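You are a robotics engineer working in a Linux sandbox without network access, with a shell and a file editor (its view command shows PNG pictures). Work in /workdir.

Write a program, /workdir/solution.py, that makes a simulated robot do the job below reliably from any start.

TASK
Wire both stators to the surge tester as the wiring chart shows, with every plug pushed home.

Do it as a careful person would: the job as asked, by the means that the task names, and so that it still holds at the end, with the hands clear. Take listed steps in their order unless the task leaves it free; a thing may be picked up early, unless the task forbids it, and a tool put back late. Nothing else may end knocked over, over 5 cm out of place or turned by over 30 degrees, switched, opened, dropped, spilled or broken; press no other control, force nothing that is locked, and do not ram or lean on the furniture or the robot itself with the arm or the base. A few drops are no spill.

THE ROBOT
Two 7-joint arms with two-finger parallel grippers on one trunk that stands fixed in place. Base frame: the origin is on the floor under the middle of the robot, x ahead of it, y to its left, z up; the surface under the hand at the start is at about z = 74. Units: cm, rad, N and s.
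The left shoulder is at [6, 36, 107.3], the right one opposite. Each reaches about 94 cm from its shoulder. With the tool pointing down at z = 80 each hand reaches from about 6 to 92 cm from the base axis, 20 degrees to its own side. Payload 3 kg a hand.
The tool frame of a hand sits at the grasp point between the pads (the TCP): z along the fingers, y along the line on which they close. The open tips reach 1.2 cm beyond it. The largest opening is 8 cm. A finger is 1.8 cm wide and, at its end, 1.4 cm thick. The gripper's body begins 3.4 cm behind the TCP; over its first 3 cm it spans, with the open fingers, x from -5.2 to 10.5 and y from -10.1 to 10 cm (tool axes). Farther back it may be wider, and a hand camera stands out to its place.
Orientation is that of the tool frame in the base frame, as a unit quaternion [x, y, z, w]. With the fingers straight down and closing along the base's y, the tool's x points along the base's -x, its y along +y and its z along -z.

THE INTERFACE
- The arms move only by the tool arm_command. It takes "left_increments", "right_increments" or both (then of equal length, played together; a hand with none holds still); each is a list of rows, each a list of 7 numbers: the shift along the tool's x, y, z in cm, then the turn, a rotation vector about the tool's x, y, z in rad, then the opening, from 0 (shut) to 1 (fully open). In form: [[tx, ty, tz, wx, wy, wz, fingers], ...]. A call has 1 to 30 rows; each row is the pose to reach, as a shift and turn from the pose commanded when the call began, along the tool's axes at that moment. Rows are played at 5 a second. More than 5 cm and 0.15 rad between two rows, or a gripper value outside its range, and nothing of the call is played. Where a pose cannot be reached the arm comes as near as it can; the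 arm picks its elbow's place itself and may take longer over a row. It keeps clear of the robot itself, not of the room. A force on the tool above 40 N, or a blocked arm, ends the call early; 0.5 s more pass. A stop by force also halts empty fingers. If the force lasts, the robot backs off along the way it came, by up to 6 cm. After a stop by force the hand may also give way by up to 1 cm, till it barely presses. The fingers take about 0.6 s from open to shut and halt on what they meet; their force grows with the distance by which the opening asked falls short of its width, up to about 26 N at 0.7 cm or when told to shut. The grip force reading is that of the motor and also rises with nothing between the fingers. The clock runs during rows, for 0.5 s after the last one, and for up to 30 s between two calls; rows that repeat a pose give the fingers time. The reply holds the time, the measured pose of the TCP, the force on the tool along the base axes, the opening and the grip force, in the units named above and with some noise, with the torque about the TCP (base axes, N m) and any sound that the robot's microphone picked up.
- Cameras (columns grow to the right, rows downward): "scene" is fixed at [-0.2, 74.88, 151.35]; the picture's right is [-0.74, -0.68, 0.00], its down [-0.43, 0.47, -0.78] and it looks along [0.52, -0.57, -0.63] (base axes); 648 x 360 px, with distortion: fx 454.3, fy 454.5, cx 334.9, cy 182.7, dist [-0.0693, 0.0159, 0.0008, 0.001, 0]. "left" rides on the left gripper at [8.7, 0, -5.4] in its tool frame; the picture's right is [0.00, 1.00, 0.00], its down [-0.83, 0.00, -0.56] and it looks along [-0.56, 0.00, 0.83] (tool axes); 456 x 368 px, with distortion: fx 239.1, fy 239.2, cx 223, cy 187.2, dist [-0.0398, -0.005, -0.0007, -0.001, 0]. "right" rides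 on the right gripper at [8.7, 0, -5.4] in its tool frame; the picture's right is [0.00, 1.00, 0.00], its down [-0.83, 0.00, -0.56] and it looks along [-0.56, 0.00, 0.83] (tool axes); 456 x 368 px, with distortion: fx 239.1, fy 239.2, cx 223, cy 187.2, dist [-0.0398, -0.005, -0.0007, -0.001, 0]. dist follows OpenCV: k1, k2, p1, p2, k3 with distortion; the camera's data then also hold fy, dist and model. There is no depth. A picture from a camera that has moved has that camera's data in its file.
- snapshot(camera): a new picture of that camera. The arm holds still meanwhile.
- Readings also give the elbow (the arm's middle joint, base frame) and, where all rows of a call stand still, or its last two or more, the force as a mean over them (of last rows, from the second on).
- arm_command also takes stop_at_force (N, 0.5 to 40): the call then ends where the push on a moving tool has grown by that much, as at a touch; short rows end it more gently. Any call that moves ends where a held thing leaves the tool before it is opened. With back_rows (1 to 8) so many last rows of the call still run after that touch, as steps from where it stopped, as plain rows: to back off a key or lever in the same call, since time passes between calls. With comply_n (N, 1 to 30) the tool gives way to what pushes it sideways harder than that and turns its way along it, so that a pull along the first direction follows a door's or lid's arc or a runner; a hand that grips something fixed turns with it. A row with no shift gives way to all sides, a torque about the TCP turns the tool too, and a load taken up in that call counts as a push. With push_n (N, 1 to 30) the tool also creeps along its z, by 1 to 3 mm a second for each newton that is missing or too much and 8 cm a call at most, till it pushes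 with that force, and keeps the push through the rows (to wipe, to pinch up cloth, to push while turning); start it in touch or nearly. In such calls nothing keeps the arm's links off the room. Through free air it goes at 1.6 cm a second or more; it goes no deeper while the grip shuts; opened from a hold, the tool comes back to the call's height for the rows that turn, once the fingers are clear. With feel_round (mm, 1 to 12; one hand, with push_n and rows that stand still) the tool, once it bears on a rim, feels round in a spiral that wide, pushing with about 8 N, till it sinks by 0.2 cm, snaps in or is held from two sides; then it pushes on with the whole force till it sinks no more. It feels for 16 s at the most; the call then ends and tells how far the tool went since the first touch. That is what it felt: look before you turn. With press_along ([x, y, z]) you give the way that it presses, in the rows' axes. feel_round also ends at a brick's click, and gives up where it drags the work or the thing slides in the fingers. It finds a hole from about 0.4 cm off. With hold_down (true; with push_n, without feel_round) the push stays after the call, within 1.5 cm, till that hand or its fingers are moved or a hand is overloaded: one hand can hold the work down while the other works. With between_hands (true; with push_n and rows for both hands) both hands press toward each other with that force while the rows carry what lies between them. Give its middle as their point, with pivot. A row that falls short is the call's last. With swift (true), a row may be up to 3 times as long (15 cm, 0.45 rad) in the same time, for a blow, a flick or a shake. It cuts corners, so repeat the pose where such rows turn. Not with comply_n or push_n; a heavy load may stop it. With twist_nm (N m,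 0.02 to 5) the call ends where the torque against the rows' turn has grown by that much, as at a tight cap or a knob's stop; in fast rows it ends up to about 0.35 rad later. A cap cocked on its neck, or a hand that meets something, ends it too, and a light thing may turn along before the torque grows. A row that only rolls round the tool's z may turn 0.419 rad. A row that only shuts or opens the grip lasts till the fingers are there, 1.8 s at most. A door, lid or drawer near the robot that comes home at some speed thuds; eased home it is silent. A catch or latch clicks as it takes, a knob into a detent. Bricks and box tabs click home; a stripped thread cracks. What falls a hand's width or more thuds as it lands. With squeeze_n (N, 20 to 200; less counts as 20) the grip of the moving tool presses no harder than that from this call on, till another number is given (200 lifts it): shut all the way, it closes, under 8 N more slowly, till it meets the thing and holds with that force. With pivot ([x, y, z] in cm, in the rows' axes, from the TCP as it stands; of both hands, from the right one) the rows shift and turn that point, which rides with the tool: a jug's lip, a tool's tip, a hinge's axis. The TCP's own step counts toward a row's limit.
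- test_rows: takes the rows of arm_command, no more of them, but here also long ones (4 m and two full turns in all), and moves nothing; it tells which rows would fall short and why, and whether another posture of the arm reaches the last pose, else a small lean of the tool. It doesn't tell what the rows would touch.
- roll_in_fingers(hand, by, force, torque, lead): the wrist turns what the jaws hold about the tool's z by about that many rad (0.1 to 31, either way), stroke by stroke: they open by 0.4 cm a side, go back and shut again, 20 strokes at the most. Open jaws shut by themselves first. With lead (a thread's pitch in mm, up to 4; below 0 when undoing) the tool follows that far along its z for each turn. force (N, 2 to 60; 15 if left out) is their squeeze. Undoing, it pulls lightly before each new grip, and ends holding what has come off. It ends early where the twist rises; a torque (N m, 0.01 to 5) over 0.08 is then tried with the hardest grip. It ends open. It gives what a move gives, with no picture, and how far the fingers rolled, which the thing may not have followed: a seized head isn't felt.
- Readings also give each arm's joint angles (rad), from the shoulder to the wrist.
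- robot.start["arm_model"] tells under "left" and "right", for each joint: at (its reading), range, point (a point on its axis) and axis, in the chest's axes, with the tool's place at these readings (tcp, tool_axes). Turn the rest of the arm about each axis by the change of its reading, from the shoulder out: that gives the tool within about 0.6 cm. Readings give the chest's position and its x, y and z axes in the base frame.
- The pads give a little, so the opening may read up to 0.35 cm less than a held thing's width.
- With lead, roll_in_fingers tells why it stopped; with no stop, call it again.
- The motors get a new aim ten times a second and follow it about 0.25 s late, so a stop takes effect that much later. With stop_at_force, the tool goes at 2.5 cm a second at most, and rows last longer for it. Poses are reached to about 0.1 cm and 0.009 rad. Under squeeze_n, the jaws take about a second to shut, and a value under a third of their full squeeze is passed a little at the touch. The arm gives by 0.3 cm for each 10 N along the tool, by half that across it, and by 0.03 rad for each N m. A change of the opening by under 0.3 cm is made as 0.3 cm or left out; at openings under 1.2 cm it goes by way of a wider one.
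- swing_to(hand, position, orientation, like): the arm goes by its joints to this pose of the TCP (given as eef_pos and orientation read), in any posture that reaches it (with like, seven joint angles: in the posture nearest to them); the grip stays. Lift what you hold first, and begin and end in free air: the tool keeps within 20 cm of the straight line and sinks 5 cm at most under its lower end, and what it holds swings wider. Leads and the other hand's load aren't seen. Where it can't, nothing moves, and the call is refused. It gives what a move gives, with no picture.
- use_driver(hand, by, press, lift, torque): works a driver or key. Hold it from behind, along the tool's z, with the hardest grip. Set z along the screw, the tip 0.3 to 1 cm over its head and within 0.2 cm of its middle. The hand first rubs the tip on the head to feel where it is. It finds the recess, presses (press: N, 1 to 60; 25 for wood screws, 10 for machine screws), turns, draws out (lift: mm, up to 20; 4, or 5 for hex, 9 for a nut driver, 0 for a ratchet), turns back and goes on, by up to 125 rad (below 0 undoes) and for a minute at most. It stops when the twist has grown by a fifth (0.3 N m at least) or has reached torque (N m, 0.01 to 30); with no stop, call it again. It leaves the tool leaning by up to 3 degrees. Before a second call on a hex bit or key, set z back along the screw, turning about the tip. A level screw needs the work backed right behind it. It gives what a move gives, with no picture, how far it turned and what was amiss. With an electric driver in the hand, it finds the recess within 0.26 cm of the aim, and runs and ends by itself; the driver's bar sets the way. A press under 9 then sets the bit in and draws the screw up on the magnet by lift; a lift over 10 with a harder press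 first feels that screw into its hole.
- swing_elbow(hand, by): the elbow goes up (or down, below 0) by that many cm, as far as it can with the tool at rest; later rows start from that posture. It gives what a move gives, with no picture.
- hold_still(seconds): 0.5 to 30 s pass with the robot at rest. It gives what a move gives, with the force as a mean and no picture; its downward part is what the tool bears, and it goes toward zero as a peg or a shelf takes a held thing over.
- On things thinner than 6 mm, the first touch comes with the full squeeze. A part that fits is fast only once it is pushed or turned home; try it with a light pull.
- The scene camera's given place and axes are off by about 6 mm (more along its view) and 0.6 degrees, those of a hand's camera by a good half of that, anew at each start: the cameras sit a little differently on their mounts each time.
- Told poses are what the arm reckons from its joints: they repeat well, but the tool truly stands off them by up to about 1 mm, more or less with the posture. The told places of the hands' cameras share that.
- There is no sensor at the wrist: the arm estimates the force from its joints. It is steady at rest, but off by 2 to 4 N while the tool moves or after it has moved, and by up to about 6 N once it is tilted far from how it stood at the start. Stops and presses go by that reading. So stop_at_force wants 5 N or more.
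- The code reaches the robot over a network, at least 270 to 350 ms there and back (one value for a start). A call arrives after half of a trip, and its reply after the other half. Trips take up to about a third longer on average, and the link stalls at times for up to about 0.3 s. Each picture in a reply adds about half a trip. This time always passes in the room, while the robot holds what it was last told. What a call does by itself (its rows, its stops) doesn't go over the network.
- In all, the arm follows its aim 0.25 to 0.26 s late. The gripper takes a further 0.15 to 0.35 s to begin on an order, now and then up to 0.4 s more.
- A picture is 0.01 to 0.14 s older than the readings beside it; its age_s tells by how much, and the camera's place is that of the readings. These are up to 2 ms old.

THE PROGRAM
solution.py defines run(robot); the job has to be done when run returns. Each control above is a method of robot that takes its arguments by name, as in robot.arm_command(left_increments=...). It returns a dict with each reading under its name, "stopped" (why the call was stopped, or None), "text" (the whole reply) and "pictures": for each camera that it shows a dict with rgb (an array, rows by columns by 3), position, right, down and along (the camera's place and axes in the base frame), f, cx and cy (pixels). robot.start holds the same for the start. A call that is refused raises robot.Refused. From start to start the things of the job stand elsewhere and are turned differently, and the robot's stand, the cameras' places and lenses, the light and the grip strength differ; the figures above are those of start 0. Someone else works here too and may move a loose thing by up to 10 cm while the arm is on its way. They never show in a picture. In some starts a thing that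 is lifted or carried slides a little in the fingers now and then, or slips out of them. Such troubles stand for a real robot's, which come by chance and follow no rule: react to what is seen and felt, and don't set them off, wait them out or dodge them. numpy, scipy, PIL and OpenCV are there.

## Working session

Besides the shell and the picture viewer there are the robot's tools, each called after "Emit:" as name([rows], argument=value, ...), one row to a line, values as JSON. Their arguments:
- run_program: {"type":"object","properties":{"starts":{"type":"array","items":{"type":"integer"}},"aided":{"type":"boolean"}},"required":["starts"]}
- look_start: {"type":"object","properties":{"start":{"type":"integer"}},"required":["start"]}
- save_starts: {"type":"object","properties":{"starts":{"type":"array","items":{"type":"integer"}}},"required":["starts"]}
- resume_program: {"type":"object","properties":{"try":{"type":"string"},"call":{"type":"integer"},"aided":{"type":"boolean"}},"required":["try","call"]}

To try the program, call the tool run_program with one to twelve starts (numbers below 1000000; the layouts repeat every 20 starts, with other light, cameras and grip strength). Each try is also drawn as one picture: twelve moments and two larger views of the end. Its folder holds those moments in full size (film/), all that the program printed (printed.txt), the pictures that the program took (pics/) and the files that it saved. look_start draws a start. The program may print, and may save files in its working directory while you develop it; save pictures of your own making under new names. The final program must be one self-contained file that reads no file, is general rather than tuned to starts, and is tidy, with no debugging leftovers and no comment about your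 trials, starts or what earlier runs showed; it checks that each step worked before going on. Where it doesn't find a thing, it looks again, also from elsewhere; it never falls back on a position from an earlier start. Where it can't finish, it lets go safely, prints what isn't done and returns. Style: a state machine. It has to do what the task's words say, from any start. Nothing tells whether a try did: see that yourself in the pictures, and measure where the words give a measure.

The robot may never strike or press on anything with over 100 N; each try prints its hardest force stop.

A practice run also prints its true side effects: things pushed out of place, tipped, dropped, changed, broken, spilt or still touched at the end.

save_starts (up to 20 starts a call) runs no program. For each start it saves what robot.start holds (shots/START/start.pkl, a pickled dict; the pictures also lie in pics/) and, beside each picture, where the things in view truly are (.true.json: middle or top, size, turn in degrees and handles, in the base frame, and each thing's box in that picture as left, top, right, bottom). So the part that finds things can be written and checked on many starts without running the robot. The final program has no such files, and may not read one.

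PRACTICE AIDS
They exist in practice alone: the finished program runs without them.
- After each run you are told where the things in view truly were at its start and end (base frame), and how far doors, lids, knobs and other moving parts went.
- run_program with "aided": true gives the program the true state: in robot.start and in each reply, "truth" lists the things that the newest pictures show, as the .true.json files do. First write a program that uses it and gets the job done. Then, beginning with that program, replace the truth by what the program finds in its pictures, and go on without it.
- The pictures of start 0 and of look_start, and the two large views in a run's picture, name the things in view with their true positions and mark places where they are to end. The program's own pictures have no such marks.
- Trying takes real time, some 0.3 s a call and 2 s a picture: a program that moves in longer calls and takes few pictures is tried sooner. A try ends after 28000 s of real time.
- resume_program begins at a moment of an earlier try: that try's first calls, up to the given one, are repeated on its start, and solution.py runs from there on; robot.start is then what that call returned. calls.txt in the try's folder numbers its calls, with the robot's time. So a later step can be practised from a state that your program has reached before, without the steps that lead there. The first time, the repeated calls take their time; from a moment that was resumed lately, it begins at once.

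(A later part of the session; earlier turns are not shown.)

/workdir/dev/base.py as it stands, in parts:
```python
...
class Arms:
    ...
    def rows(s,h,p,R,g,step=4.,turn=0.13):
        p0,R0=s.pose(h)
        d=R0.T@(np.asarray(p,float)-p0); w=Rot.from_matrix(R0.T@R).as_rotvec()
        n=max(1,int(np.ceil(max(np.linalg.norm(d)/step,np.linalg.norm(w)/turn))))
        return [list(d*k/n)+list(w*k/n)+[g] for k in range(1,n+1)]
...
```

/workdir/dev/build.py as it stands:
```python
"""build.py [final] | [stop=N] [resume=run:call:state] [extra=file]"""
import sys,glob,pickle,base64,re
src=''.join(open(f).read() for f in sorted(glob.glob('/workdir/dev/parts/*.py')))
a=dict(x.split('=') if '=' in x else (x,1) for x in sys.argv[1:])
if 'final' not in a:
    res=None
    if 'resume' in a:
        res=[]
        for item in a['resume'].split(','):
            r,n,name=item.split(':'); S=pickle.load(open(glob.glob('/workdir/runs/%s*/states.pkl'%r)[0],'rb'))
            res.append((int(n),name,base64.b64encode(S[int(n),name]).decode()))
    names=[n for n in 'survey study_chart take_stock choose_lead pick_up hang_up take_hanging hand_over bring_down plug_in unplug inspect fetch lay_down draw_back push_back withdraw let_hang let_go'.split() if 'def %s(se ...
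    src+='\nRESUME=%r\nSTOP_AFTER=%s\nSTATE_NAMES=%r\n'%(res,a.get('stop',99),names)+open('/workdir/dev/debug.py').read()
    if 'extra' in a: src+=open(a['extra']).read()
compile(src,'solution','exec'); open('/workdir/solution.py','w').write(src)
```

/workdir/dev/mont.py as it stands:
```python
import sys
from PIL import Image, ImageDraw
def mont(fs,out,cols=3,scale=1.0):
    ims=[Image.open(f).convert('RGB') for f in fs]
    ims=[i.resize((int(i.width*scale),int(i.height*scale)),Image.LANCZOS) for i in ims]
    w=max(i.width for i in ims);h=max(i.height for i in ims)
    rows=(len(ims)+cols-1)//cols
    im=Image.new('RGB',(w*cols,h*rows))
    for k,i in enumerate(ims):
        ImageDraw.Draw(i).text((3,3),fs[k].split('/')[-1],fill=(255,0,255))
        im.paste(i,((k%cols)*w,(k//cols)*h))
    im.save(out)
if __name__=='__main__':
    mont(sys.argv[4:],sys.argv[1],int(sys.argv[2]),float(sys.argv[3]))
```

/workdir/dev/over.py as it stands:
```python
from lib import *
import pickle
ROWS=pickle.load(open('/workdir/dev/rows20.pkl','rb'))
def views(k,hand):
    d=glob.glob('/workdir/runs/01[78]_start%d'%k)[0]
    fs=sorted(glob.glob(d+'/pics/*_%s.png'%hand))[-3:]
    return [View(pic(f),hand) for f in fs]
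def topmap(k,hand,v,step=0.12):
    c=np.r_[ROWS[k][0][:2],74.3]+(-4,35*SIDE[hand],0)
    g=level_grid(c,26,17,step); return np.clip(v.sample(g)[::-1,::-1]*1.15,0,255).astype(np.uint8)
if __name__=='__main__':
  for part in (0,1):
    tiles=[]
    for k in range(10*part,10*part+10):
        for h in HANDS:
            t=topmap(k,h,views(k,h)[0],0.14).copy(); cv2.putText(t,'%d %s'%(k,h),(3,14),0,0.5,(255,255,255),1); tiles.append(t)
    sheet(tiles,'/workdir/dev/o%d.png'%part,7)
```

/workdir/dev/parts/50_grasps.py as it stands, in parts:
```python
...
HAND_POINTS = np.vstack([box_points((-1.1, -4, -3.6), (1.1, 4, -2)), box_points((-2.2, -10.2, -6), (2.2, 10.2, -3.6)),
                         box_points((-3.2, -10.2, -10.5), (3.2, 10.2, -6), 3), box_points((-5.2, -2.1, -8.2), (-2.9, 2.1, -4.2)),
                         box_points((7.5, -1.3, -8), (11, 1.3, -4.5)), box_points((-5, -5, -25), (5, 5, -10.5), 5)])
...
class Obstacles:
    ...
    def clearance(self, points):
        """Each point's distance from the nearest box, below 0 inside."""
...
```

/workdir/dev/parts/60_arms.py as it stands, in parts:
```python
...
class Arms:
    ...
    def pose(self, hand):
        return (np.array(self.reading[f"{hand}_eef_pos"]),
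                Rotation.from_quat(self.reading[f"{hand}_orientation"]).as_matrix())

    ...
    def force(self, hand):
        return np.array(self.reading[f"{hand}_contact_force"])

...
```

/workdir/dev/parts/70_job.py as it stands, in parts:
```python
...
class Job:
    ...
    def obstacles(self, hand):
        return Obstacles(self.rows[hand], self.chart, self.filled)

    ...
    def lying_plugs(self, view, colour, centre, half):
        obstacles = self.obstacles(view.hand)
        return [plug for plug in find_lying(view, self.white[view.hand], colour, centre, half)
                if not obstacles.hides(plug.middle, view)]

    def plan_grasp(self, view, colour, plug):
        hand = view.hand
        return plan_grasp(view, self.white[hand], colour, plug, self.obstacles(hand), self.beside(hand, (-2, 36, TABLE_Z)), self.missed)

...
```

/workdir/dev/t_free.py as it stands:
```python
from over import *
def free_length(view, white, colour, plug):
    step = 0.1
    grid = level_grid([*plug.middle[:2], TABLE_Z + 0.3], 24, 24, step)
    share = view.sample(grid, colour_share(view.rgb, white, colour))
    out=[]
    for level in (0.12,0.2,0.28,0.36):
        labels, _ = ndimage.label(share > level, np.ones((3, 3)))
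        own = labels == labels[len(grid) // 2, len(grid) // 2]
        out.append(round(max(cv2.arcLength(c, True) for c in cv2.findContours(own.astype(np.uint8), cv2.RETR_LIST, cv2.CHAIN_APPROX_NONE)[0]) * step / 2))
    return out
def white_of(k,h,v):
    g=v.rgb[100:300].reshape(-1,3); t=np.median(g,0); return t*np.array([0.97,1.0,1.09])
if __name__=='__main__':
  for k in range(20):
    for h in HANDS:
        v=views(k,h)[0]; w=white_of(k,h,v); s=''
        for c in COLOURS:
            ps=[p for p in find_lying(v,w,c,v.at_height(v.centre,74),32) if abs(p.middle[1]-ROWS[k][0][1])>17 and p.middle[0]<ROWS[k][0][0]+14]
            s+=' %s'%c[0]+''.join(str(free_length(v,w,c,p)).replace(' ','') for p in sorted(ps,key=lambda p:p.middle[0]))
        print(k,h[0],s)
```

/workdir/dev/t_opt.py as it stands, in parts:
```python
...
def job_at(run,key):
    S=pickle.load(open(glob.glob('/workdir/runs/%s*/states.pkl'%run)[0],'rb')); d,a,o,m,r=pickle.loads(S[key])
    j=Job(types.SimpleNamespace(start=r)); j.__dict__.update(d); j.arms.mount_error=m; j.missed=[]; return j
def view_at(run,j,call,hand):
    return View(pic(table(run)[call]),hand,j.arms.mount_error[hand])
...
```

```bash
cd /workdir; cat dev/parts/50_grasps.py; cat dev/x_slide.py; cat dev/joints.py; grep -n "STATE\|STOPPED\|FAILURE\|TEST" runs/027_start46/log.txt | cut -c1-260 | tail -40
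```

```text
# ---------------------------------------------------------------- room for the hands

def box_points(low, high, spacing=1.6):
    """Points on the faces of a box."""
    ticks = [np.linspace(a, b, int(np.ceil((b - a) / spacing)) + 1) for a, b in zip(low, high)]
    points = np.stack(np.meshgrid(*ticks), -1).reshape(-1, 3)
    return points[np.any(np.isclose(points, low) | np.isclose(points, high), axis=1)]


# The hand behind its fingertips, in the tool's axes: knuckles, body, the box on its back, the camera and the wrist.
HAND_POINTS = np.vstack([box_points((-1.1, -4, -3.6), (1.1, 4, -2)), box_points((-2.2, -10.2, -6), (2.2, 10.2, -3.6)),
                         box_points((-3.2, -10.2, -10.5), (3.2, 10.2, -6), 3), box_points((-5.2, -2.1, -8.2), (-2.9, 2.1, -4.2)),
                         box_points((7.5, -1.3, -8), (11, 1.3, -4.5)), box_points((-5, -5, -25), (5, 5, -10.5), 5)])


def finger_points(opening):
    return np.vstack([box_points((-0.9, y, -2), (0.9, y + 1.4, 1.2)) for y in (opening / 2, -opening / 2 - 1.4)])


class Obstacles:
    """The tester, the fixture with its stators, the plugs in their sockets and the chart, as boxes."""

    SHAPES = {"tester": [((-4, -16, -5), (7.1, 16, 0)), ((7.1, -16, -5), (18.5, 16, 7))],
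              "fixture": [((-3.2, -16.5, -6), (2, 16.5, 0)), ((-14.2, -13.2, -6), (-3.2, 13.2, 2.6)),
                          ((-15, -15.5, -6), (2, 15.5, -4.4))]}

    def __init__(self, rows, chart, filled):
        self.boxes = [(rows[row][:3], turn(rows[row][3] * UP), *corners) for row in rows for corners in self.SHAPES[row]]
        self.boxes += [(socket_places(row, rows[row])[k], np.eye(3), (-0.7, -0.7, 0), (0.7, 0.7, 4.5)) for row, k in filled]
        foot, facing = np.r_[chart[:2], TABLE_Z], turn(chart[2] * UP)
        width, height = CHART_SIZE
        self.boxes += [(foot, facing @ turn([0, CHART_LEAN, 0]), (0, -width / 2, 0), (15, width / 2, height))]

    def clearance(self, points):
        """Each point's distance from the nearest box, below 0 inside."""
        gaps = []
        for origin, axes, low, high in self.boxes:
            local = (points - origin) @ axes
            beyond = np.maximum(low - local, local - high)
            gaps.append(np.linalg.norm(np.maximum(beyond, 0), axis=-1) + np.minimum(beyond.max(-1), 0))
        return np.min(gaps, axis=0)

    def hides(self, point, view):
        return self.clearance(np.linspace(point, view.position, 60)).min() < -0.3


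def spare_reach(hand, position, axes):
    """How much farther the arm could stretch with the tool in this pose."""
    flange = position - 20.7 * axes[:, 2] - (6, 36 * SIDE[hand], 107.3)
    along = flange @ axes[:, 2]
    return 71.5 - np.hypot(np.linalg.norm(flange - along * axes[:, 2]) - 8.8, along)


def within_wrist_range(hand, position, yaw):
    bearing = np.degrees(np.arctan2(position[1] - 36 * SIDE[hand], position[0] - 6))
    counted = np.degrees(split_yaw(hand, pointing(yaw))[0])
    return -105 < -SIDE[hand] * (counted - bearing) < 195


class Grasp:
    """A way to take hold of a lying lead, and the shift that the hand then makes along the table.

    part is "plug" to lift the lead, "cord" to draw the plug back into the open, or "face" to push it back."""

    def __init__(self, hand, plug, part, pose, opening, shift):
        self.hand, self.plug, self.part, self.pose, self.opening, self.shift = hand, plug, part, pose, opening, shift
        self.cost = 0

    def fits(self, width):
        """Whether the shut fingers stand as wide as what they were to take."""
        return 0.15 < width < 0.55 if self.part == "cord" else 0.9 < width < 1.36


def plan_grasp(view, white, colour, plug, obstacles, open_place, missed):
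    """The best way to take hold of a lying lead at one plug, with the camera on the cord's side. None if there is none.

    A plug that must be moved first is steered toward open_place. missed holds the grasps that have not led to a lift."""
    hand, leads = view.hand, np.maximum(any_lead(view.rgb, white) - 0.25, 0)

    def crowding(point, way, length, near, far, sides=(1, -1)):
        along, across = np.meshgrid(np.linspace(-length, length, 17), np.linspace(near, far, 8))
        return max(view.sample(point + along[..., None] * way + side * across[..., None] * np.cross(UP, way), leads).mean()
                   for side in sides)

    def grasp_at(part, point, way, side, skew, lean, roll):
        yaw = np.degrees(np.arctan2(way[1], way[0])) + skew
        axes, ahead = pointing(yaw, lean) @ turn([np.radians(roll), 0, 0]), heading(np.radians(yaw))
        opening, height, travel = {"plug": (2.1, 0.2, 0), "cord": (1.3, 0, 7), "face": (0, 0.85, 6)}[part]
        opening, across = opening + abs(skew) / 35, np.cross(UP, ahead)
        shift = travel * unit(np.clip(0.04 * (open_place - point) @ across, -0.55, 0.55) * across - ahead)
        fingers, body = finger_points(opening) @ axes.T, HAND_POINTS @ axes.T
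        position = np.r_[(point + 1.1 * side * across - 0.7 * axes[:, 2])[:2], TABLE_Z + height - fingers[:, 2].min()]
        stops = [position, position + shift]
        if not within_wrist_range(hand, position, yaw) or min(spare_reach(hand, stop + lift * UP, axes) for stop in stops for lift in (0, 6)) < 0:
            return None
        room = min(position[2] + body[:, 2].min() - TABLE_Z - 1,
                   *(obstacles.clearance(stop + np.vstack([body, fingers])).min() for stop in stops))
        grasp = Grasp(hand, plug, part, (position, axes), opening, shift)
        underneath = crowding(plug.middle, ahead, 3.5, 0.9, 2.5, [side]) if side else crowding(point, ahead, 1.1, opening / 2 - 0.1, opening / 2 + 1.5)
        grasp.cost = 35 * underneath + 400 * underneath ** 2 + (35 * crowding(point, way, 2.5, 0.5, 1.1) if part == "cord" else 0)
        tried = np.array([np.linalg.norm(position - other.pose[0]) for other in missed if other.part == part])
        grasp.cost += 4 * max(1.5 - room, 0) + 3 * np.sum(tried < 1.5) + (part != "plug") * np.sum(tried < 12)
        return grasp if room > 0.2 else None

    turns = [((skew / 25) ** 2 + (lean / 30) ** 2 + (roll / 8) ** 2, skew, lean, roll)
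             for skew in (0, -12, 12, -24, 24) for lean in (0, -12, 15, -24, 30) for roll in (0, -9, 9)]
    trials = [(0.3 * abs(back - 0.3) ** 0.5 + cost, "plug", plug.at([0, 0, -back]), plug.axis, 0, *angles)
              for back in (0.3, -0.5, 0.9) for cost, *angles in turns]
    trials += [(1.5 + 0.3 * back ** 0.5 + cost, "cord", point, way, 0, *angles) for cost, *angles in turns if not angles[2]
               for back, point, way in follow_cord(view, colour_share(view.rgb, white, colour), plug, 14)[3::2]]
    trials += [(1.4 + (lean / 30) ** 2, "face", plug.at([0, 0, 2.8]), plug.axis, side, 0, lean, 0)
               for side in (1, -1) for lean in (0, -12, -24)]
    best = None
    for cost, *trial in sorted(trials, key=lambda trial: trial[0]):
        if best and cost >= best.cost:
            break
        if grasp := grasp_at(*trial):
            grasp.cost += cost
            best = grasp if not best or grasp.cost < best.cost else best
    return best

_choose = Job.choose_lead
TESTS = [('right', 'green', 'plugs'), ('left', 'red', 'plugs'), ('left', 'yellow', 'plugs')]
def see(j, h, col):
    A = j.arms; A.rise(94); A.opening[h] = 0.5; A.move(**{h: [j.over_leads(h)]}); v = A.look(h)
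    ps = j.lying_plugs(v, col, v.at_height(v.centre, 74), 32)
    log('SEE', h, col, [show(p) for p in ps], 'apart', len(ps) == 2 and round(float(np.linalg.norm(ps[0].middle - ps[1].middle)), 2))
    return ps
def experiment(j):
    A = j.arms
    if not TESTS: return None
    if j.link and j.failures < 6 and getattr(j, 'going', 0): return _choose(j)
    h, col, how = TESTS.pop(0); A.rise(94); A.opening = {h: 0.5 for h in HANDS}; j.park(); j.failures = 0
    ps = see(j, h, col)
    if len(ps) < 2: return j.choose_lead
    p, q = ps[:2]; way = unit((p.axis + q.axis) * [1, 1, 0]); axes = pointing(np.degrees(np.arctan2(way[1], way[0])))
    pos = np.r_[((p.middle + q.middle) / 2 - way * (4 if how == 'cords' else 0))[:2], 75.25]
    A.opening[h] = 6.2 if how == 'plugs' else 5.4; A.move(**{h: [(np.r_[pos[:2], 94], axes), (pos + 1.8 * UP, axes)]}); A.creep(h, [(pos, axes)], 10, 0.3)
    A.grip(h, 2.35 if how == 'plugs' else 0.5); A.grip(h, 3.2)
    j.link = next(l for l in j.wiring if l[2] == col); j.going = 1; j.only = h, col
    return lambda: _choose(j)
def choose2(j):
    if not TESTS and not getattr(j, 'going', 0): return None
    if getattr(j, 'going', 0) and j.failures < 6: return _choose(j)
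    return experiment(j)
Job.choose_lead = choose2
_options = Job.options
Job.options = lambda j, v: [o for o in _options(j, v) if (v.hand, o[1][2]) == j.only]
def done(j):
    log('LIFTED', j.link, j.arms.width(j.lifter), 'failures', j.failures); j.arms.grip(j.lifter, 2.1); j.lifter = None; j.going = 0; j.link = None
    return j.choose_lead
Job.hang_up = done
import pickle,sys,glob,numpy as np
np.set_printoptions(precision=2,suppress=True,linewidth=200,sign=' ',floatmode='fixed')
S=pickle.load(open(glob.glob('/workdir/runs/%s*/states.pkl'%sys.argv[1])[0],'rb')); lo,hi=map(int,sys.argv[2:4])
for (n,name),b in S.items():
    if lo<=n<=hi and name not in('take_stock',):
        r=pickle.loads(b)[4]; print('%4d %-12s'%(n,name),np.array(r['left_joint angles']),np.array(r['right_joint angles']),np.round(r['left_elbow']).astype(int),np.round(r['right_elbow']).astype(int))
1:0 0 STATE survey None
16:28 62 STATE study_chart None
26:39 87 STATE choose_lead (6, 3, 'green')
69:61 137 STATE pick_up (6, 3, 'green') right back face cost 1.4 [ 41.43 -20.23  76.05] z [ 0.  0. -1.]
71:65 153 STATE push_back (6, 3, 'green')
72:66 156    FAILURE a plug could not be brought into the open
73:66 156 STATE choose_lead (6, 3, 'green')
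78:73 166 STATE pick_up (6, 3, 'green') right back cord cost 2.2 [ 39.59 -29.93  75.2 ] z [ 0.  0. -1.]
81:78 182 STATE draw_back (6, 3, 'green')
83:80 189    FAILURE a plug could not be brought into the open
84:80 189 STATE choose_lead (6, 3, 'green')
89:87 198 STATE pick_up (6, 3, 'green') right back plug cost 0.0 [ 38.05 -26.38  75.4 ] z [ 0.  0. -1.]
100:103 244 STATE choose_lead (0, 0, 'red')
115:113 263 STATE pick_up (0, 0, 'red') left back face cost 1.4 [40.67 23.51 76.05] z [ 0.  0. -1.]
117:117 276 STATE push_back (0, 0, 'red')
118:118 280    FAILURE a plug could not be brought into the open
119:118 280 STATE choose_lead (0, 0, 'red')
124:125 289 STATE pick_up (0, 0, 'red') left back cord cost 2.2 [40.64 32.86 75.2 ] z [ 0.  0. -1.]
127:130 306 STATE draw_back (0, 0, 'red')
129:132 312    FAILURE a plug could not be brought into the open
130:132 312 STATE choose_lead (0, 0, 'red')
135:139 321 STATE pick_up (0, 0, 'red') left back plug cost 0.0 [44.47 32.37 75.4 ] z [ 0.  0. -1.]
146:155 357 STATE choose_lead (2, 1, 'yellow')
164:165 376 STATE pick_up (2, 1, 'yellow') left back plug cost 1.2 [67.01 25.72 75.69] z [-0.11 -0.49 -0.87]
166:168 392    STOPPED stopped in row 13 (left hand): the force on the tool passed its limit at 40 N (the reading None
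167:168 392    FAILURE stopped in row 13 (left hand): the force on the tool passed its limit at 40 N (the readings are from
168:168 392 STATE take_stock (2, 1, 'yellow')
169:169 394 STATE choose_lead (2, 1, 'yellow')
187:179 413 STATE pick_up (2, 1, 'yellow') left back plug cost 1.2 [67.   25.68 75.69] z [-0.11 -0.49 -0.87]
189:182 430    STOPPED stopped in row 12 (left hand): the force on the tool passed its limit at 40 N (the reading None
190:182 430    FAILURE stopped in row 12 (left hand): the force on the tool passed its limit at 40 N (the readings are from
191:182 430 STATE take_stock (2, 1, 'yellow')
```

```bash
cd /workdir; sed -n 146,200p runs/027_start46/log.txt | cut -c1-420; sed -n '155,183p' runs/027_start46/calls.txt | cut -c1-200; python3 dev/joints.py 027_start46 150 200
```

```text
155 357 STATE choose_lead (2, 1, 'yellow')
158 364    unwound left [-0.115, -0.414, 0.367, 2.473, -0.356, 1.187, -1.203] True
159 365    unwound right [-0.091, -0.401, 0.374, 2.459, -0.353, 1.211, -1.173] True
161 367    pic c161_left
162 367    pic c162_right
164 376    pic c164_left
165 376    pic c165_right
165 376    free left green 21 {'yellow'} [55.57 28.51 74.67] 0.92
165 376    free left green 23 {'yellow'} [59.47 27.79 74.68] 0.89
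165 376    free left blue 22 {'yellow'} [46.73 27.53 74.64] 0.96
165 376    free left blue 23 {'yellow'} [50.6  26.7  74.66] 0.84
165 376    free left yellow 6 set() [66.99 25.67 74.6 ] 0.89
165 376    free left red 17 {'yellow'} [44.5  32.04 74.62] 0.97
165 376    free left red 19 {'yellow'} [38.65 29.48 74.62] 0.97
165 376    free right green 26 {'yellow'} [ 38.05 -26.01  74.65] 0.95
165 376    free right green 22 {'yellow'} [ 43.58 -29.93  74.66] 0.91
165 376    free right blue 13 {'yellow'} [ 62.96 -24.81  74.68] 0.90
165 376    free right blue 4 {'yellow'} [ 66.72 -23.39  74.6 ] 0.88
165 376 STATE pick_up (2, 1, 'yellow') left back plug cost 1.2 [67.01 25.72 75.69] z [-0.11 -0.49 -0.87]
167 388    pic c167_left
168 392    STOPPED stopped in row 13 (left hand): the force on the tool passed its limit at 40 N (the reading None
168 392    FAILURE stopped in row 13 (left hand): the force on the tool passed its limit at 40 N (the readings are from
168 392 STATE take_stock (2, 1, 'yellow')
169 394 STATE choose_lead (2, 1, 'yellow')
172 401    unwound left [-0.11, -0.41, 0.367, 2.471, -0.363, 1.192, -1.19] True
173 403    unwound right [-0.096, -0.403, 0.379, 2.459, -0.354, 1.211, -1.171] True
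175 404    pic c175_left
176 404    pic c176_right
178 413    pic c178_left
179 413    pic c179_right
179 413    free left green 21 {'yellow'} [55.57 28.47 74.66] 0.94
179 413    free left green 23 {'yellow'} [59.46 27.75 74.68] 0.92
179 413    free left blue 22 {'yellow'} [46.72 27.5  74.65] 0.96
179 413    free left blue 23 {'yellow'} [50.59 26.66 74.65] 0.88
179 413    free left yellow 7 set() [66.99 25.63 74.6 ] 0.86
179 413    free left red 19 {'yellow'} [38.64 29.46 74.61] 0.98
179 413    free left red 17 {'yellow'} [44.48 32.01 74.63] 0.97
179 413    free right green 25 {'yellow'} [ 38.06 -26.02  74.65] 0.95
179 413    free right green 21 {'yellow'} [ 43.58 -29.9   74.66] 0.91
179 413    free right blue 12 {'yellow'} [ 62.96 -24.8   74.68] 0.89
179 413    free right blue 4 {'yellow'} [ 66.71 -23.38  74.6 ] 0.88
179 413 STATE pick_up (2, 1, 'yellow') left back plug cost 1.2 [67.   25.68 75.69] z [-0.11 -0.49 -0.87]
181 426    pic c181_left
182 430    STOPPED stopped in row 12 (left hand): the force on the tool passed its limit at 40 N (the reading None
182 430    FAILURE stopped in row 12 (left hand): the force on the tool passed its limit at 40 N (the readings are from
182 430 STATE take_stock (2, 1, 'yellow')
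155 357.2 s arm_command
156 359.9 s arm_command
157 362.5 s arm_command
158 363.8 s swing_to
159 364.9 s swing_to
160 366.8 s arm_command
161 367.1 s snapshot
162 367.7 s snapshot
163 375.7 s arm_command
164 376.1 s snapshot
165 376.7 s snapshot
166 388.2 s arm_command
167 388.6 s snapshot
168 392.4 s arm_command
169 393.7 s hold_still
170 395.8 s arm_command
171 400.1 s arm_command
172 401.4 s swing_to
173 402.6 s swing_to
174 404.5 s arm_command
175 404.8 s snapshot
176 405.4 s snapshot
177 413.2 s arm_command
178 413.6 s snapshot
179 414.1 s snapshot
180 426.0 s arm_command
181 426.4 s snapshot
182 430.2 s arm_command
183 431.8 s hold_still
 155 choose_lead  [-0.16  0.78  0.32  1.86 -0.43  0.57 -1.38] [-0.09 -0.41  0.37  2.47 -0.35  1.20 -1.18] [  34   38  124] [  1 -32 139]
 165 pick_up      [-0.06 -0.11  0.53  2.64 -0.50  0.89 -0.73] [-0.03 -0.09  0.53  2.62 -0.50  0.92 -0.71] [  10   32  139] [ 10 -32 139]
 169 choose_lead  [-0.06  0.68  0.23  1.75 -0.07  0.95  0.31] [-0.03 -0.09  0.53  2.62 -0.50  0.91 -0.71] [  32   36  127] [ 10 -32 139]
 179 pick_up      [-0.05 -0.11  0.52  2.64 -0.50  0.89 -0.73] [-0.04 -0.09  0.53  2.62 -0.49  0.91 -0.72] [  10   32  139] [ 10 -32 139]
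```

```bash
cd /workdir; ls runs/027_start46 runs/027_start46/film; cat dev/parts/10_head.py dev/parts/35_chart.py
```

```text
runs/027_start46:
calls.txt
film
film.png
log.txt
pics
printed.txt
solution.py
states.pkl

runs/027_start46/film:
00_0s.png
01_26s.png
02_55s.png
03_78s.png
04_97s.png
05_128s.png
06_156s.png
07_198s.png
08_243s.png
09_298s.png
10_376s.png
11_432s.png
"""Wire two stators to the surge tester as the wiring chart shows."""
from contextlib import suppress

import cv2
import numpy as np
from scipy import ndimage
from scipy.optimize import least_squares
from scipy.spatial.transform import Rotation

UP = np.array([0.0, 0.0, 1.0])
HANDS = ("left", "right")
SIDE = {"left": 1, "right": -1}
OTHER = {"left": "right", "right": "left"}
COLOURS = ("red", "yellow", "blue", "green")

TABLE_Z = 74.0
# Sockets from left to right: their names, their places along the row and the row's height over the table.
SOCKETS = {"tester": tuple("12345678"), "fixture": ("AU", "AV", "AW", "AE", "BU", "BV", "BW", "BE")}
ALONG_ROW = {"tester": 3.8 * (3.5 - np.arange(8)),
             "fixture": np.array([13.9, 10.1, 6.3, 2.5, -2.5, -6.3, -10.1, -13.9])}
ROW_HEIGHT = {"tester": 5.0, "fixture": 6.0}
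RING_RADII = {"tester": (0.47, 0.85), "fixture": (0.46, 0.9)}


def unit(v):
    v = np.asarray(v, float)
    return v / np.linalg.norm(v)


def turn(vector):
    return Rotation.from_rotvec(vector).as_matrix()


def heading(angle):
    return np.array([np.cos(angle), np.sin(angle), 0.0])


def pointing(yaw, lean=0.0):
    """Tool axes with the fingers down. The camera looks toward the heading yaw and is raised by lean (degrees)."""
    return Rotation.from_euler("ZY", [yaw, lean], degrees=True).as_matrix() @ np.diag([-1.0, 1.0, -1.0])


def axes_along(z, x):
    """Axes with the given z, and with their x as near as can be to the given one."""
    z = unit(z)
    x = unit(np.asarray(x, float) - z * (z @ x))
    return np.column_stack([x, np.cross(z, x), z])


# ---------------------------------------------------------------- chart

CHART_SIZE, CHART_LEAN = (42.0, 30.0), np.radians(30)
CHART_LINES = 2.0 + 2.96 * np.arange(7, -1, -1)
# The strokes of the letters, in cm from a letter's middle.
LETTERS = {"A": [[(-0.95, -1.1), (0, 1.1), (0.95, -1.1)], [(-0.6, -0.4), (0.6, -0.4)]],
           "B": [[(-0.75, 0), (0.4, 0), (0.7, 0.5), (0.4, 1), (-0.75, 1), (-0.75, -1), (0.5, -1), (0.8, -0.5), (0.4, 0)]],
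           "U": [[(-0.8, 1.1), (-0.8, -0.5), (-0.4, -1), (0.4, -1), (0.8, -0.5), (0.8, 1.1)]],
           "V": [[(-0.9, 1.1), (0, -1.1), (0.9, 1.1)]],
           "W": [[(-1.4, 1.1), (-0.75, -1.1), (0, 1), (0.75, -1.1), (1.4, 1.1)]],
           "E": [[(0.8, 1), (-0.7, 1), (-0.7, -1), (0.8, -1)], [(-0.7, 0), (0.7, 0)]]}


def on_chart(pose, u, v):
    """Points of the chart, u to the right of its middle and v up from its foot. Its pose is x, y and yaw."""
    x, y, yaw = np.moveaxis(np.asarray(pose, float), -1, 0)[..., None]
    back = v * np.sin(CHART_LEAN)
    return np.stack(np.broadcast_arrays(x + u * np.sin(yaw) + back * np.cos(yaw), y - u * np.cos(yaw) + back * np.sin(yaw),
                                        TABLE_Z + v * np.cos(CHART_LEAN)), -1)


def chart_marks(fine):
    """Places on the chart, with 1 where it is printed in colour and -1 where it is white."""
    marks = [(u, v, 1) for v in CHART_LINES for u in (-4.2, -0.4, 3.4)]
    marks += [(u, v, -1) for v in CHART_LINES[::2] for u in (-13, 11.5)]
    marks += [(u, v, -1) for v in (-1.5, 26) for u in (-4, -0.4, 3)] + [(u, 13, -1) for u in (-16, 16)]
    if fine:
        marks += [(u, v, 1) for v in CHART_LINES for u in (-10.5, -8, 6.5, 8.9)]
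        marks += [(u, v + dv, -1) for v in CHART_LINES for u, dv in ((-11.4, 0), (9.8, 0), (-5.1, 1), (4.4, 1), (-8, 1), (7, -1))]
    return np.array(marks).T


def find_chart(view, white):
    """The chart's pose, and how well it fits the picture, from 0 to 1."""
    coloured = any_lead(view.rgb, white)

    def scores(poses, blur, fine):
        u, v, sign = chart_marks(fine)
        values = view.sample(on_chart(poses, u, v), cv2.GaussianBlur(coloured, (0, 0), blur))
        return values[:, sign > 0].mean(1) - values[:, sign < 0].mean(1)

    def around(pose, steps, counts):
        return pose + np.stack(np.meshgrid(*[np.arange(-n, n + 1) for n in counts]), -1).reshape(-1, 3) * steps

    poses = around(np.array([80, 20, 0]), [2.5, 2.5, 0.15], (12, 22, 4))
    best = (-1.0, None)
    for pose in poses[np.argsort(scores(poses, 3, False))[-5:]]:
        for size, blur, count in ((0.8, 1.5, 6), (0.3, 1, 4), (0.1, 0.7, 4)):
            trials = around(pose, size * np.array([1, 0.6, 0.04]), (count,) * 3)
            fits = scores(trials, blur, True)
            pose = trials[np.argmax(fits)]
        best = max(best, (fits.max(), pose), key=lambda pair: pair[0])
    return best[1], best[0]


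def letter_fits(patch, letter, step):
    """The best match of a letter anywhere in a patch of the chart."""
    drawn = np.zeros((int(2.9 / step), int(3.5 / step if letter == "W" else 2.7 / step)), np.float32)
    for stroke in LETTERS[letter]:
        pixels = np.array(stroke) * [1, -1] / step + (np.array(drawn.shape[::-1]) - 1) / 2
        cv2.polylines(drawn, [np.round(pixels).astype(np.int32)], False, 1, int(0.4 / step))
    return cv2.matchTemplate(-patch, cv2.GaussianBlur(drawn, (0, 0), 0.15 / step), cv2.TM_CCOEFF_NORMED).max()


def read_chart(view, white, pose):
    """The chart's lines as (tester socket, fixture socket, colour), or none if they make no whole wiring."""
    step, wiring = 0.05, []

    def patch(left, right, v, half):
        u, v = np.meshgrid(np.arange(left, right, step), v + np.arange(half, -half, -step))
        return view.sample(on_chart(pose, u.ravel(), v.ravel()).reshape(u.shape + (3,)))

    for k, v in enumerate(CHART_LINES):
        colour = max(COLOURS, key=lambda name: colour_share(patch(-4.5, 3.8, v, 1), white, name).mean())
        name = "".join(max(letters, key=lambda letter: letter_fits(patch(*span, v, 1.8).mean(2), letter, step))
                       for letters, span in (("AB", (10.5, 14.5)), ("UVWE", (13.9, 18.4))))
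        wiring.append((k, SOCKETS["fixture"].index(name), colour))
    return wiring if len({fixture for _, fixture, _ in wiring}) == 8 else []
```

```bash
cd /workdir; cat dev/t_opt.py | head -50; cat dev/pics.py | head -30; ls runs/027_start46/pics | tail -8; tail -12 runs/027_start46/printed.txt | cut -c1-400
```

```text
from over import *
from t_free import white_of
from pics import table
import sys,types
CH=pickle.load(open('/workdir/dev/charts20.pkl','rb'))
W=[(0,0,'red'),(1,4,'red'),(2,1,'yellow'),(3,5,'yellow'),(4,2,'blue'),(5,6,'blue'),(6,3,'green'),(7,7,'green')]
def job_at(run,key):
    S=pickle.load(open(glob.glob('/workdir/runs/%s*/states.pkl'%run)[0],'rb')); d,a,o,m,r=pickle.loads(S[key])
    j=Job(types.SimpleNamespace(start=r)); j.__dict__.update(d); j.arms.mount_error=m; j.missed=[]; return j
def view_at(run,j,call,hand):
    return View(pic(table(run)[call]),hand,j.arms.mount_error[hand])
if __name__=='__main__':
  for run,key,calls in (('020_start25',(703,'choose_lead'),(705,706)),('020_start30',(270,'choose_lead'),(272,273))):
    j=job_at(run,key)
    for c,h in zip(calls,HANDS):
        for cost,link,g in j.options(view_at(run,j,c,h)): print(run,h,round(cost,1),link,g.on_cord,round(g.cost,1),g.pose[0],'back %.1f'%np.linalg.norm(g.pose[0]-g.plug.middle))
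  j=job_at('020_start25',(706,'pick_up'))
  for c in (708,743):
    v=view_at('020_start25',j,c,'left')
    for p in j.lying_plugs(v,'green',v.at_height(v.centre,74),12):
        g=j.plan_grasp(v,'green',p); print(c,p.middle,g.on_cord,round(g.cost,1),'back %.1f'%np.linalg.norm(g.pose[0]-g.plug.middle))
  j=job_at('020_start30',(341,'take_hanging'))
  for c in (343,347,354,361,374,381,388,298,312):
    v=view_at('020_start30',j,c,'left'); p=find_hanging(v,j.white['left'],'red',np.array([62,0,101.]),5); print(c,p and (p.middle,p.axis,round(p.support,2)))
"""pics.py RUN out cols scale call... : montage of the pictures taken at these log call numbers (nearest)"""
import sys,glob,re
sys.path.insert(0,'/workdir/dev')
from mont import mont
def table(run):
    d=glob.glob('/workdir/runs/%s*'%run)[0]
    names=re.findall(r'pic c(\d+)_(\w+)',open(d+'/log.txt').read())
    fs=sorted(glob.glob(d+'/pics/*.png'),key=lambda f:int(f.split('/')[-1].split('_')[0]))
    fs=fs[len(fs)-len(names):]
    return {int(n):f for (n,h),f in zip(names,fs)}
if __name__=='__main__':
    t=table(sys.argv[1]); fs=[t[min(t,key=lambda k:abs(k-int(c)))] for c in sys.argv[5:]]
    print(fs); mont(fs,sys.argv[2],int(sys.argv[3]),float(sys.argv[4]))
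211_right.json
211_right.png
213_left.json
213_left.png
214_right.json
214_right.png
217_left.json
217_left.png
filled 0 real 428
```

View /workdir/runs/027_start46/film/11_432s.png

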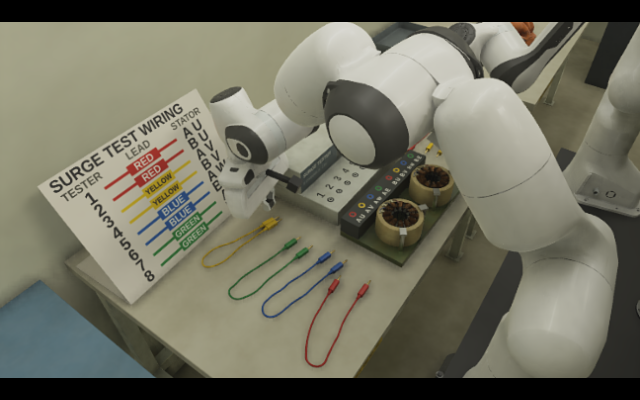

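```bash
cd /workdir/dev; python3 build.py >/dev/null; cat > t_46.py <<'E'
from t_opt import *
run='027_start46'
j=job_at(run,(165,'pick_up'))
print(j.rows['left'], j.chart)
v=view_at(run,j,167,'left'); print('cam',v.position)
for p in j.lying_plugs(v,'yellow',np.array([67,25.7,74.6]),4):
    g=j.plan_grasp(v,'yellow',p); print(p.middle,p.axis,p.support)
    if g:
        print(g.part,g.cost,g.pose[0],g.pose[1],g.opening)
        ob=j.obstacles('left'); pts=g.pose[0]+HAND_POINTS@g.pose[1].T; c=ob.clearance(pts); i=np.argsort(c)[:5]; print(c[i],HAND_POINTS[i],pts[i])
j=job_at(run,(169,'choose_lead')); print(j.arms.pose('left'), j.arms.force('left'))
E
python3 t_46.py; python3 pics.py 027_start46 /tmp/a.png 2 1.5 164 167; grep -o '"name": "surge tester".\{0,400\}' ../shots/6/pics/*scene*.true.json | head -2;  python3 -c "
import json,glob
for f in glob.glob('/workdir/shots/6/pics/*scene*.true.json'): print(open(f).read()[:1500])"
```

```text
{'tester': array([57.931,  0.586, 78.948,  0.007]), 'fixture': array([49.73 ,  2.039, 79.946, -0.03 ])} [78.3   39.7    0.046]
cam [66.194 21.23  89.708]
[67.168 25.788 74.515] [-0.223 -0.975 -0.005] 0.5001542275326564
face 1.5648893014900387 [65.503 23.446 76.211] [[ 0.218  0.975 -0.046]
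 [ 0.953 -0.223 -0.203]
 [-0.208 -0.    -0.978]] 0.0
[2.226 2.496 2.547 2.634 2.765] [[-5.2    2.1   -4.2  ]
 [-5.2    2.1   -5.533]
 [-5.2    0.7   -4.2  ]
 [-3.2   10.2   -6.   ]
 [-5.2    2.1   -6.867]] [[66.61  18.87  81.4  ]
 [66.672 19.14  82.704]
 [65.245 19.183 81.4  ]
 [75.026 19.334 82.745]
 [66.733 19.411 84.009]]
[68.428 25.535 74.557] [-0.279 -0.96   0.006] 0.4405559474460504
face 2.025556861014221 [68.744 22.679 76.211] [[ 0.273  0.96  -0.058]
 [ 0.939 -0.279 -0.2  ]
 [-0.208 -0.    -0.978]] 0.0
[1.384 1.649 1.783 1.915 2.049] [[-5.2    2.1   -4.2  ]
 [-5.2    2.1   -5.533]
 [-5.2    0.7   -4.2  ]
 [-5.2    2.1   -6.867]
 [-5.2    0.7   -5.533]] [[69.586 18.048 81.4  ]
 [69.663 18.314 82.704]
 [68.242 18.438 81.4  ]
 [69.741 18.58  84.009]
 [68.319 18.704 82.704]]
(array([67.17, 25.9 , 82.19]), array([[-0.966, -0.13 , -0.223],
       [-0.12 ,  0.991, -0.056],
       [ 0.229, -0.027, -0.973]])) [-1.9 -0.4  0.1]
['/workdir/runs/027_start46/pics/198_left.png', '/workdir/runs/027_start46/pics/201_left.png']
{"time_s": 0.0, "things": [{"name": "red test lead", "centre": [39.1, 37.5, 74.3], "corners": [[41.0, 28.7, 74.6], [40.6, 45.0, 74.2], [37.7, 45.1, 74.2], [37.0, 28.8, 74.6]], "top_z": 74.6, "box": [344, 267, 391, 340]}, {"name": "red plug", "centre": [37.0, 26.1, 74.6], "size": [1.2, 1.2, 5.8], "yaw": 91.0, "tilt": 90, "foot_top_z": [74.0, 75.2], "box": [390, 254, 400, 275]}, {"name": "red plug", "centre": [41.0, 26.0, 74.6], "size": [1.2, 1.2, 5.8], "yaw": 93.0, "tilt": 90, "foot_top_z": [74.0, 75.2], "box": [370, 248, 382, 268]}, {"name": "red test lead", "centre": [54.9, -32.7, 74.3], "corners": [[57.2, -24.1, 74.6], [53.2, -23.9, 74.6], [52.6, -39.3, 74.2], [56.2, -39.8, 74.2]], "top_z": 74.6, "box": [380, 101, 410, 127]}, {"name": "red plug", "centre":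 [53.4, -21.2, 74.6], "size": [1.2, 1.2, 5.8], "yaw": 90.0, "tilt": 90, "foot_top_z": [74.0, 75.2], "box": [385, 126, 394, 138]}, {"name": "red plug", "centre": [57.4, -21.4, 74.6], "size": [1.2, 1.2, 5.8], "yaw": 90.0, "tilt": 90, "foot_top_z": [74.0, 75.2]}, {"name": "yellow test lead", "centre": [47.6, -36.6, 74.3], "corners": [[49.5, -44.2, 74.2], [49.2, -27.8, 74.6], [45.2, -28.0, 74.6], [46.2, -43.8, 74.2]], "top_z": 74.6, "box": [409, 100, 433, 126]}, {"name": "yellow plug", "centre": [45.1, -25.3, 74.6], "size": [1.2, 1.2, 5.8], "yaw": 99.0, "tilt": 90, "foot_top_z": [74.0, 75.2], "box": [417, 125, 424, 137]}, {"name": "yellow plug", "centre": [49.1, -25.1, 74.6], "size": [1.2, 1.2, 5.8], "yaw": 89.0, "tilt": 90, "
```

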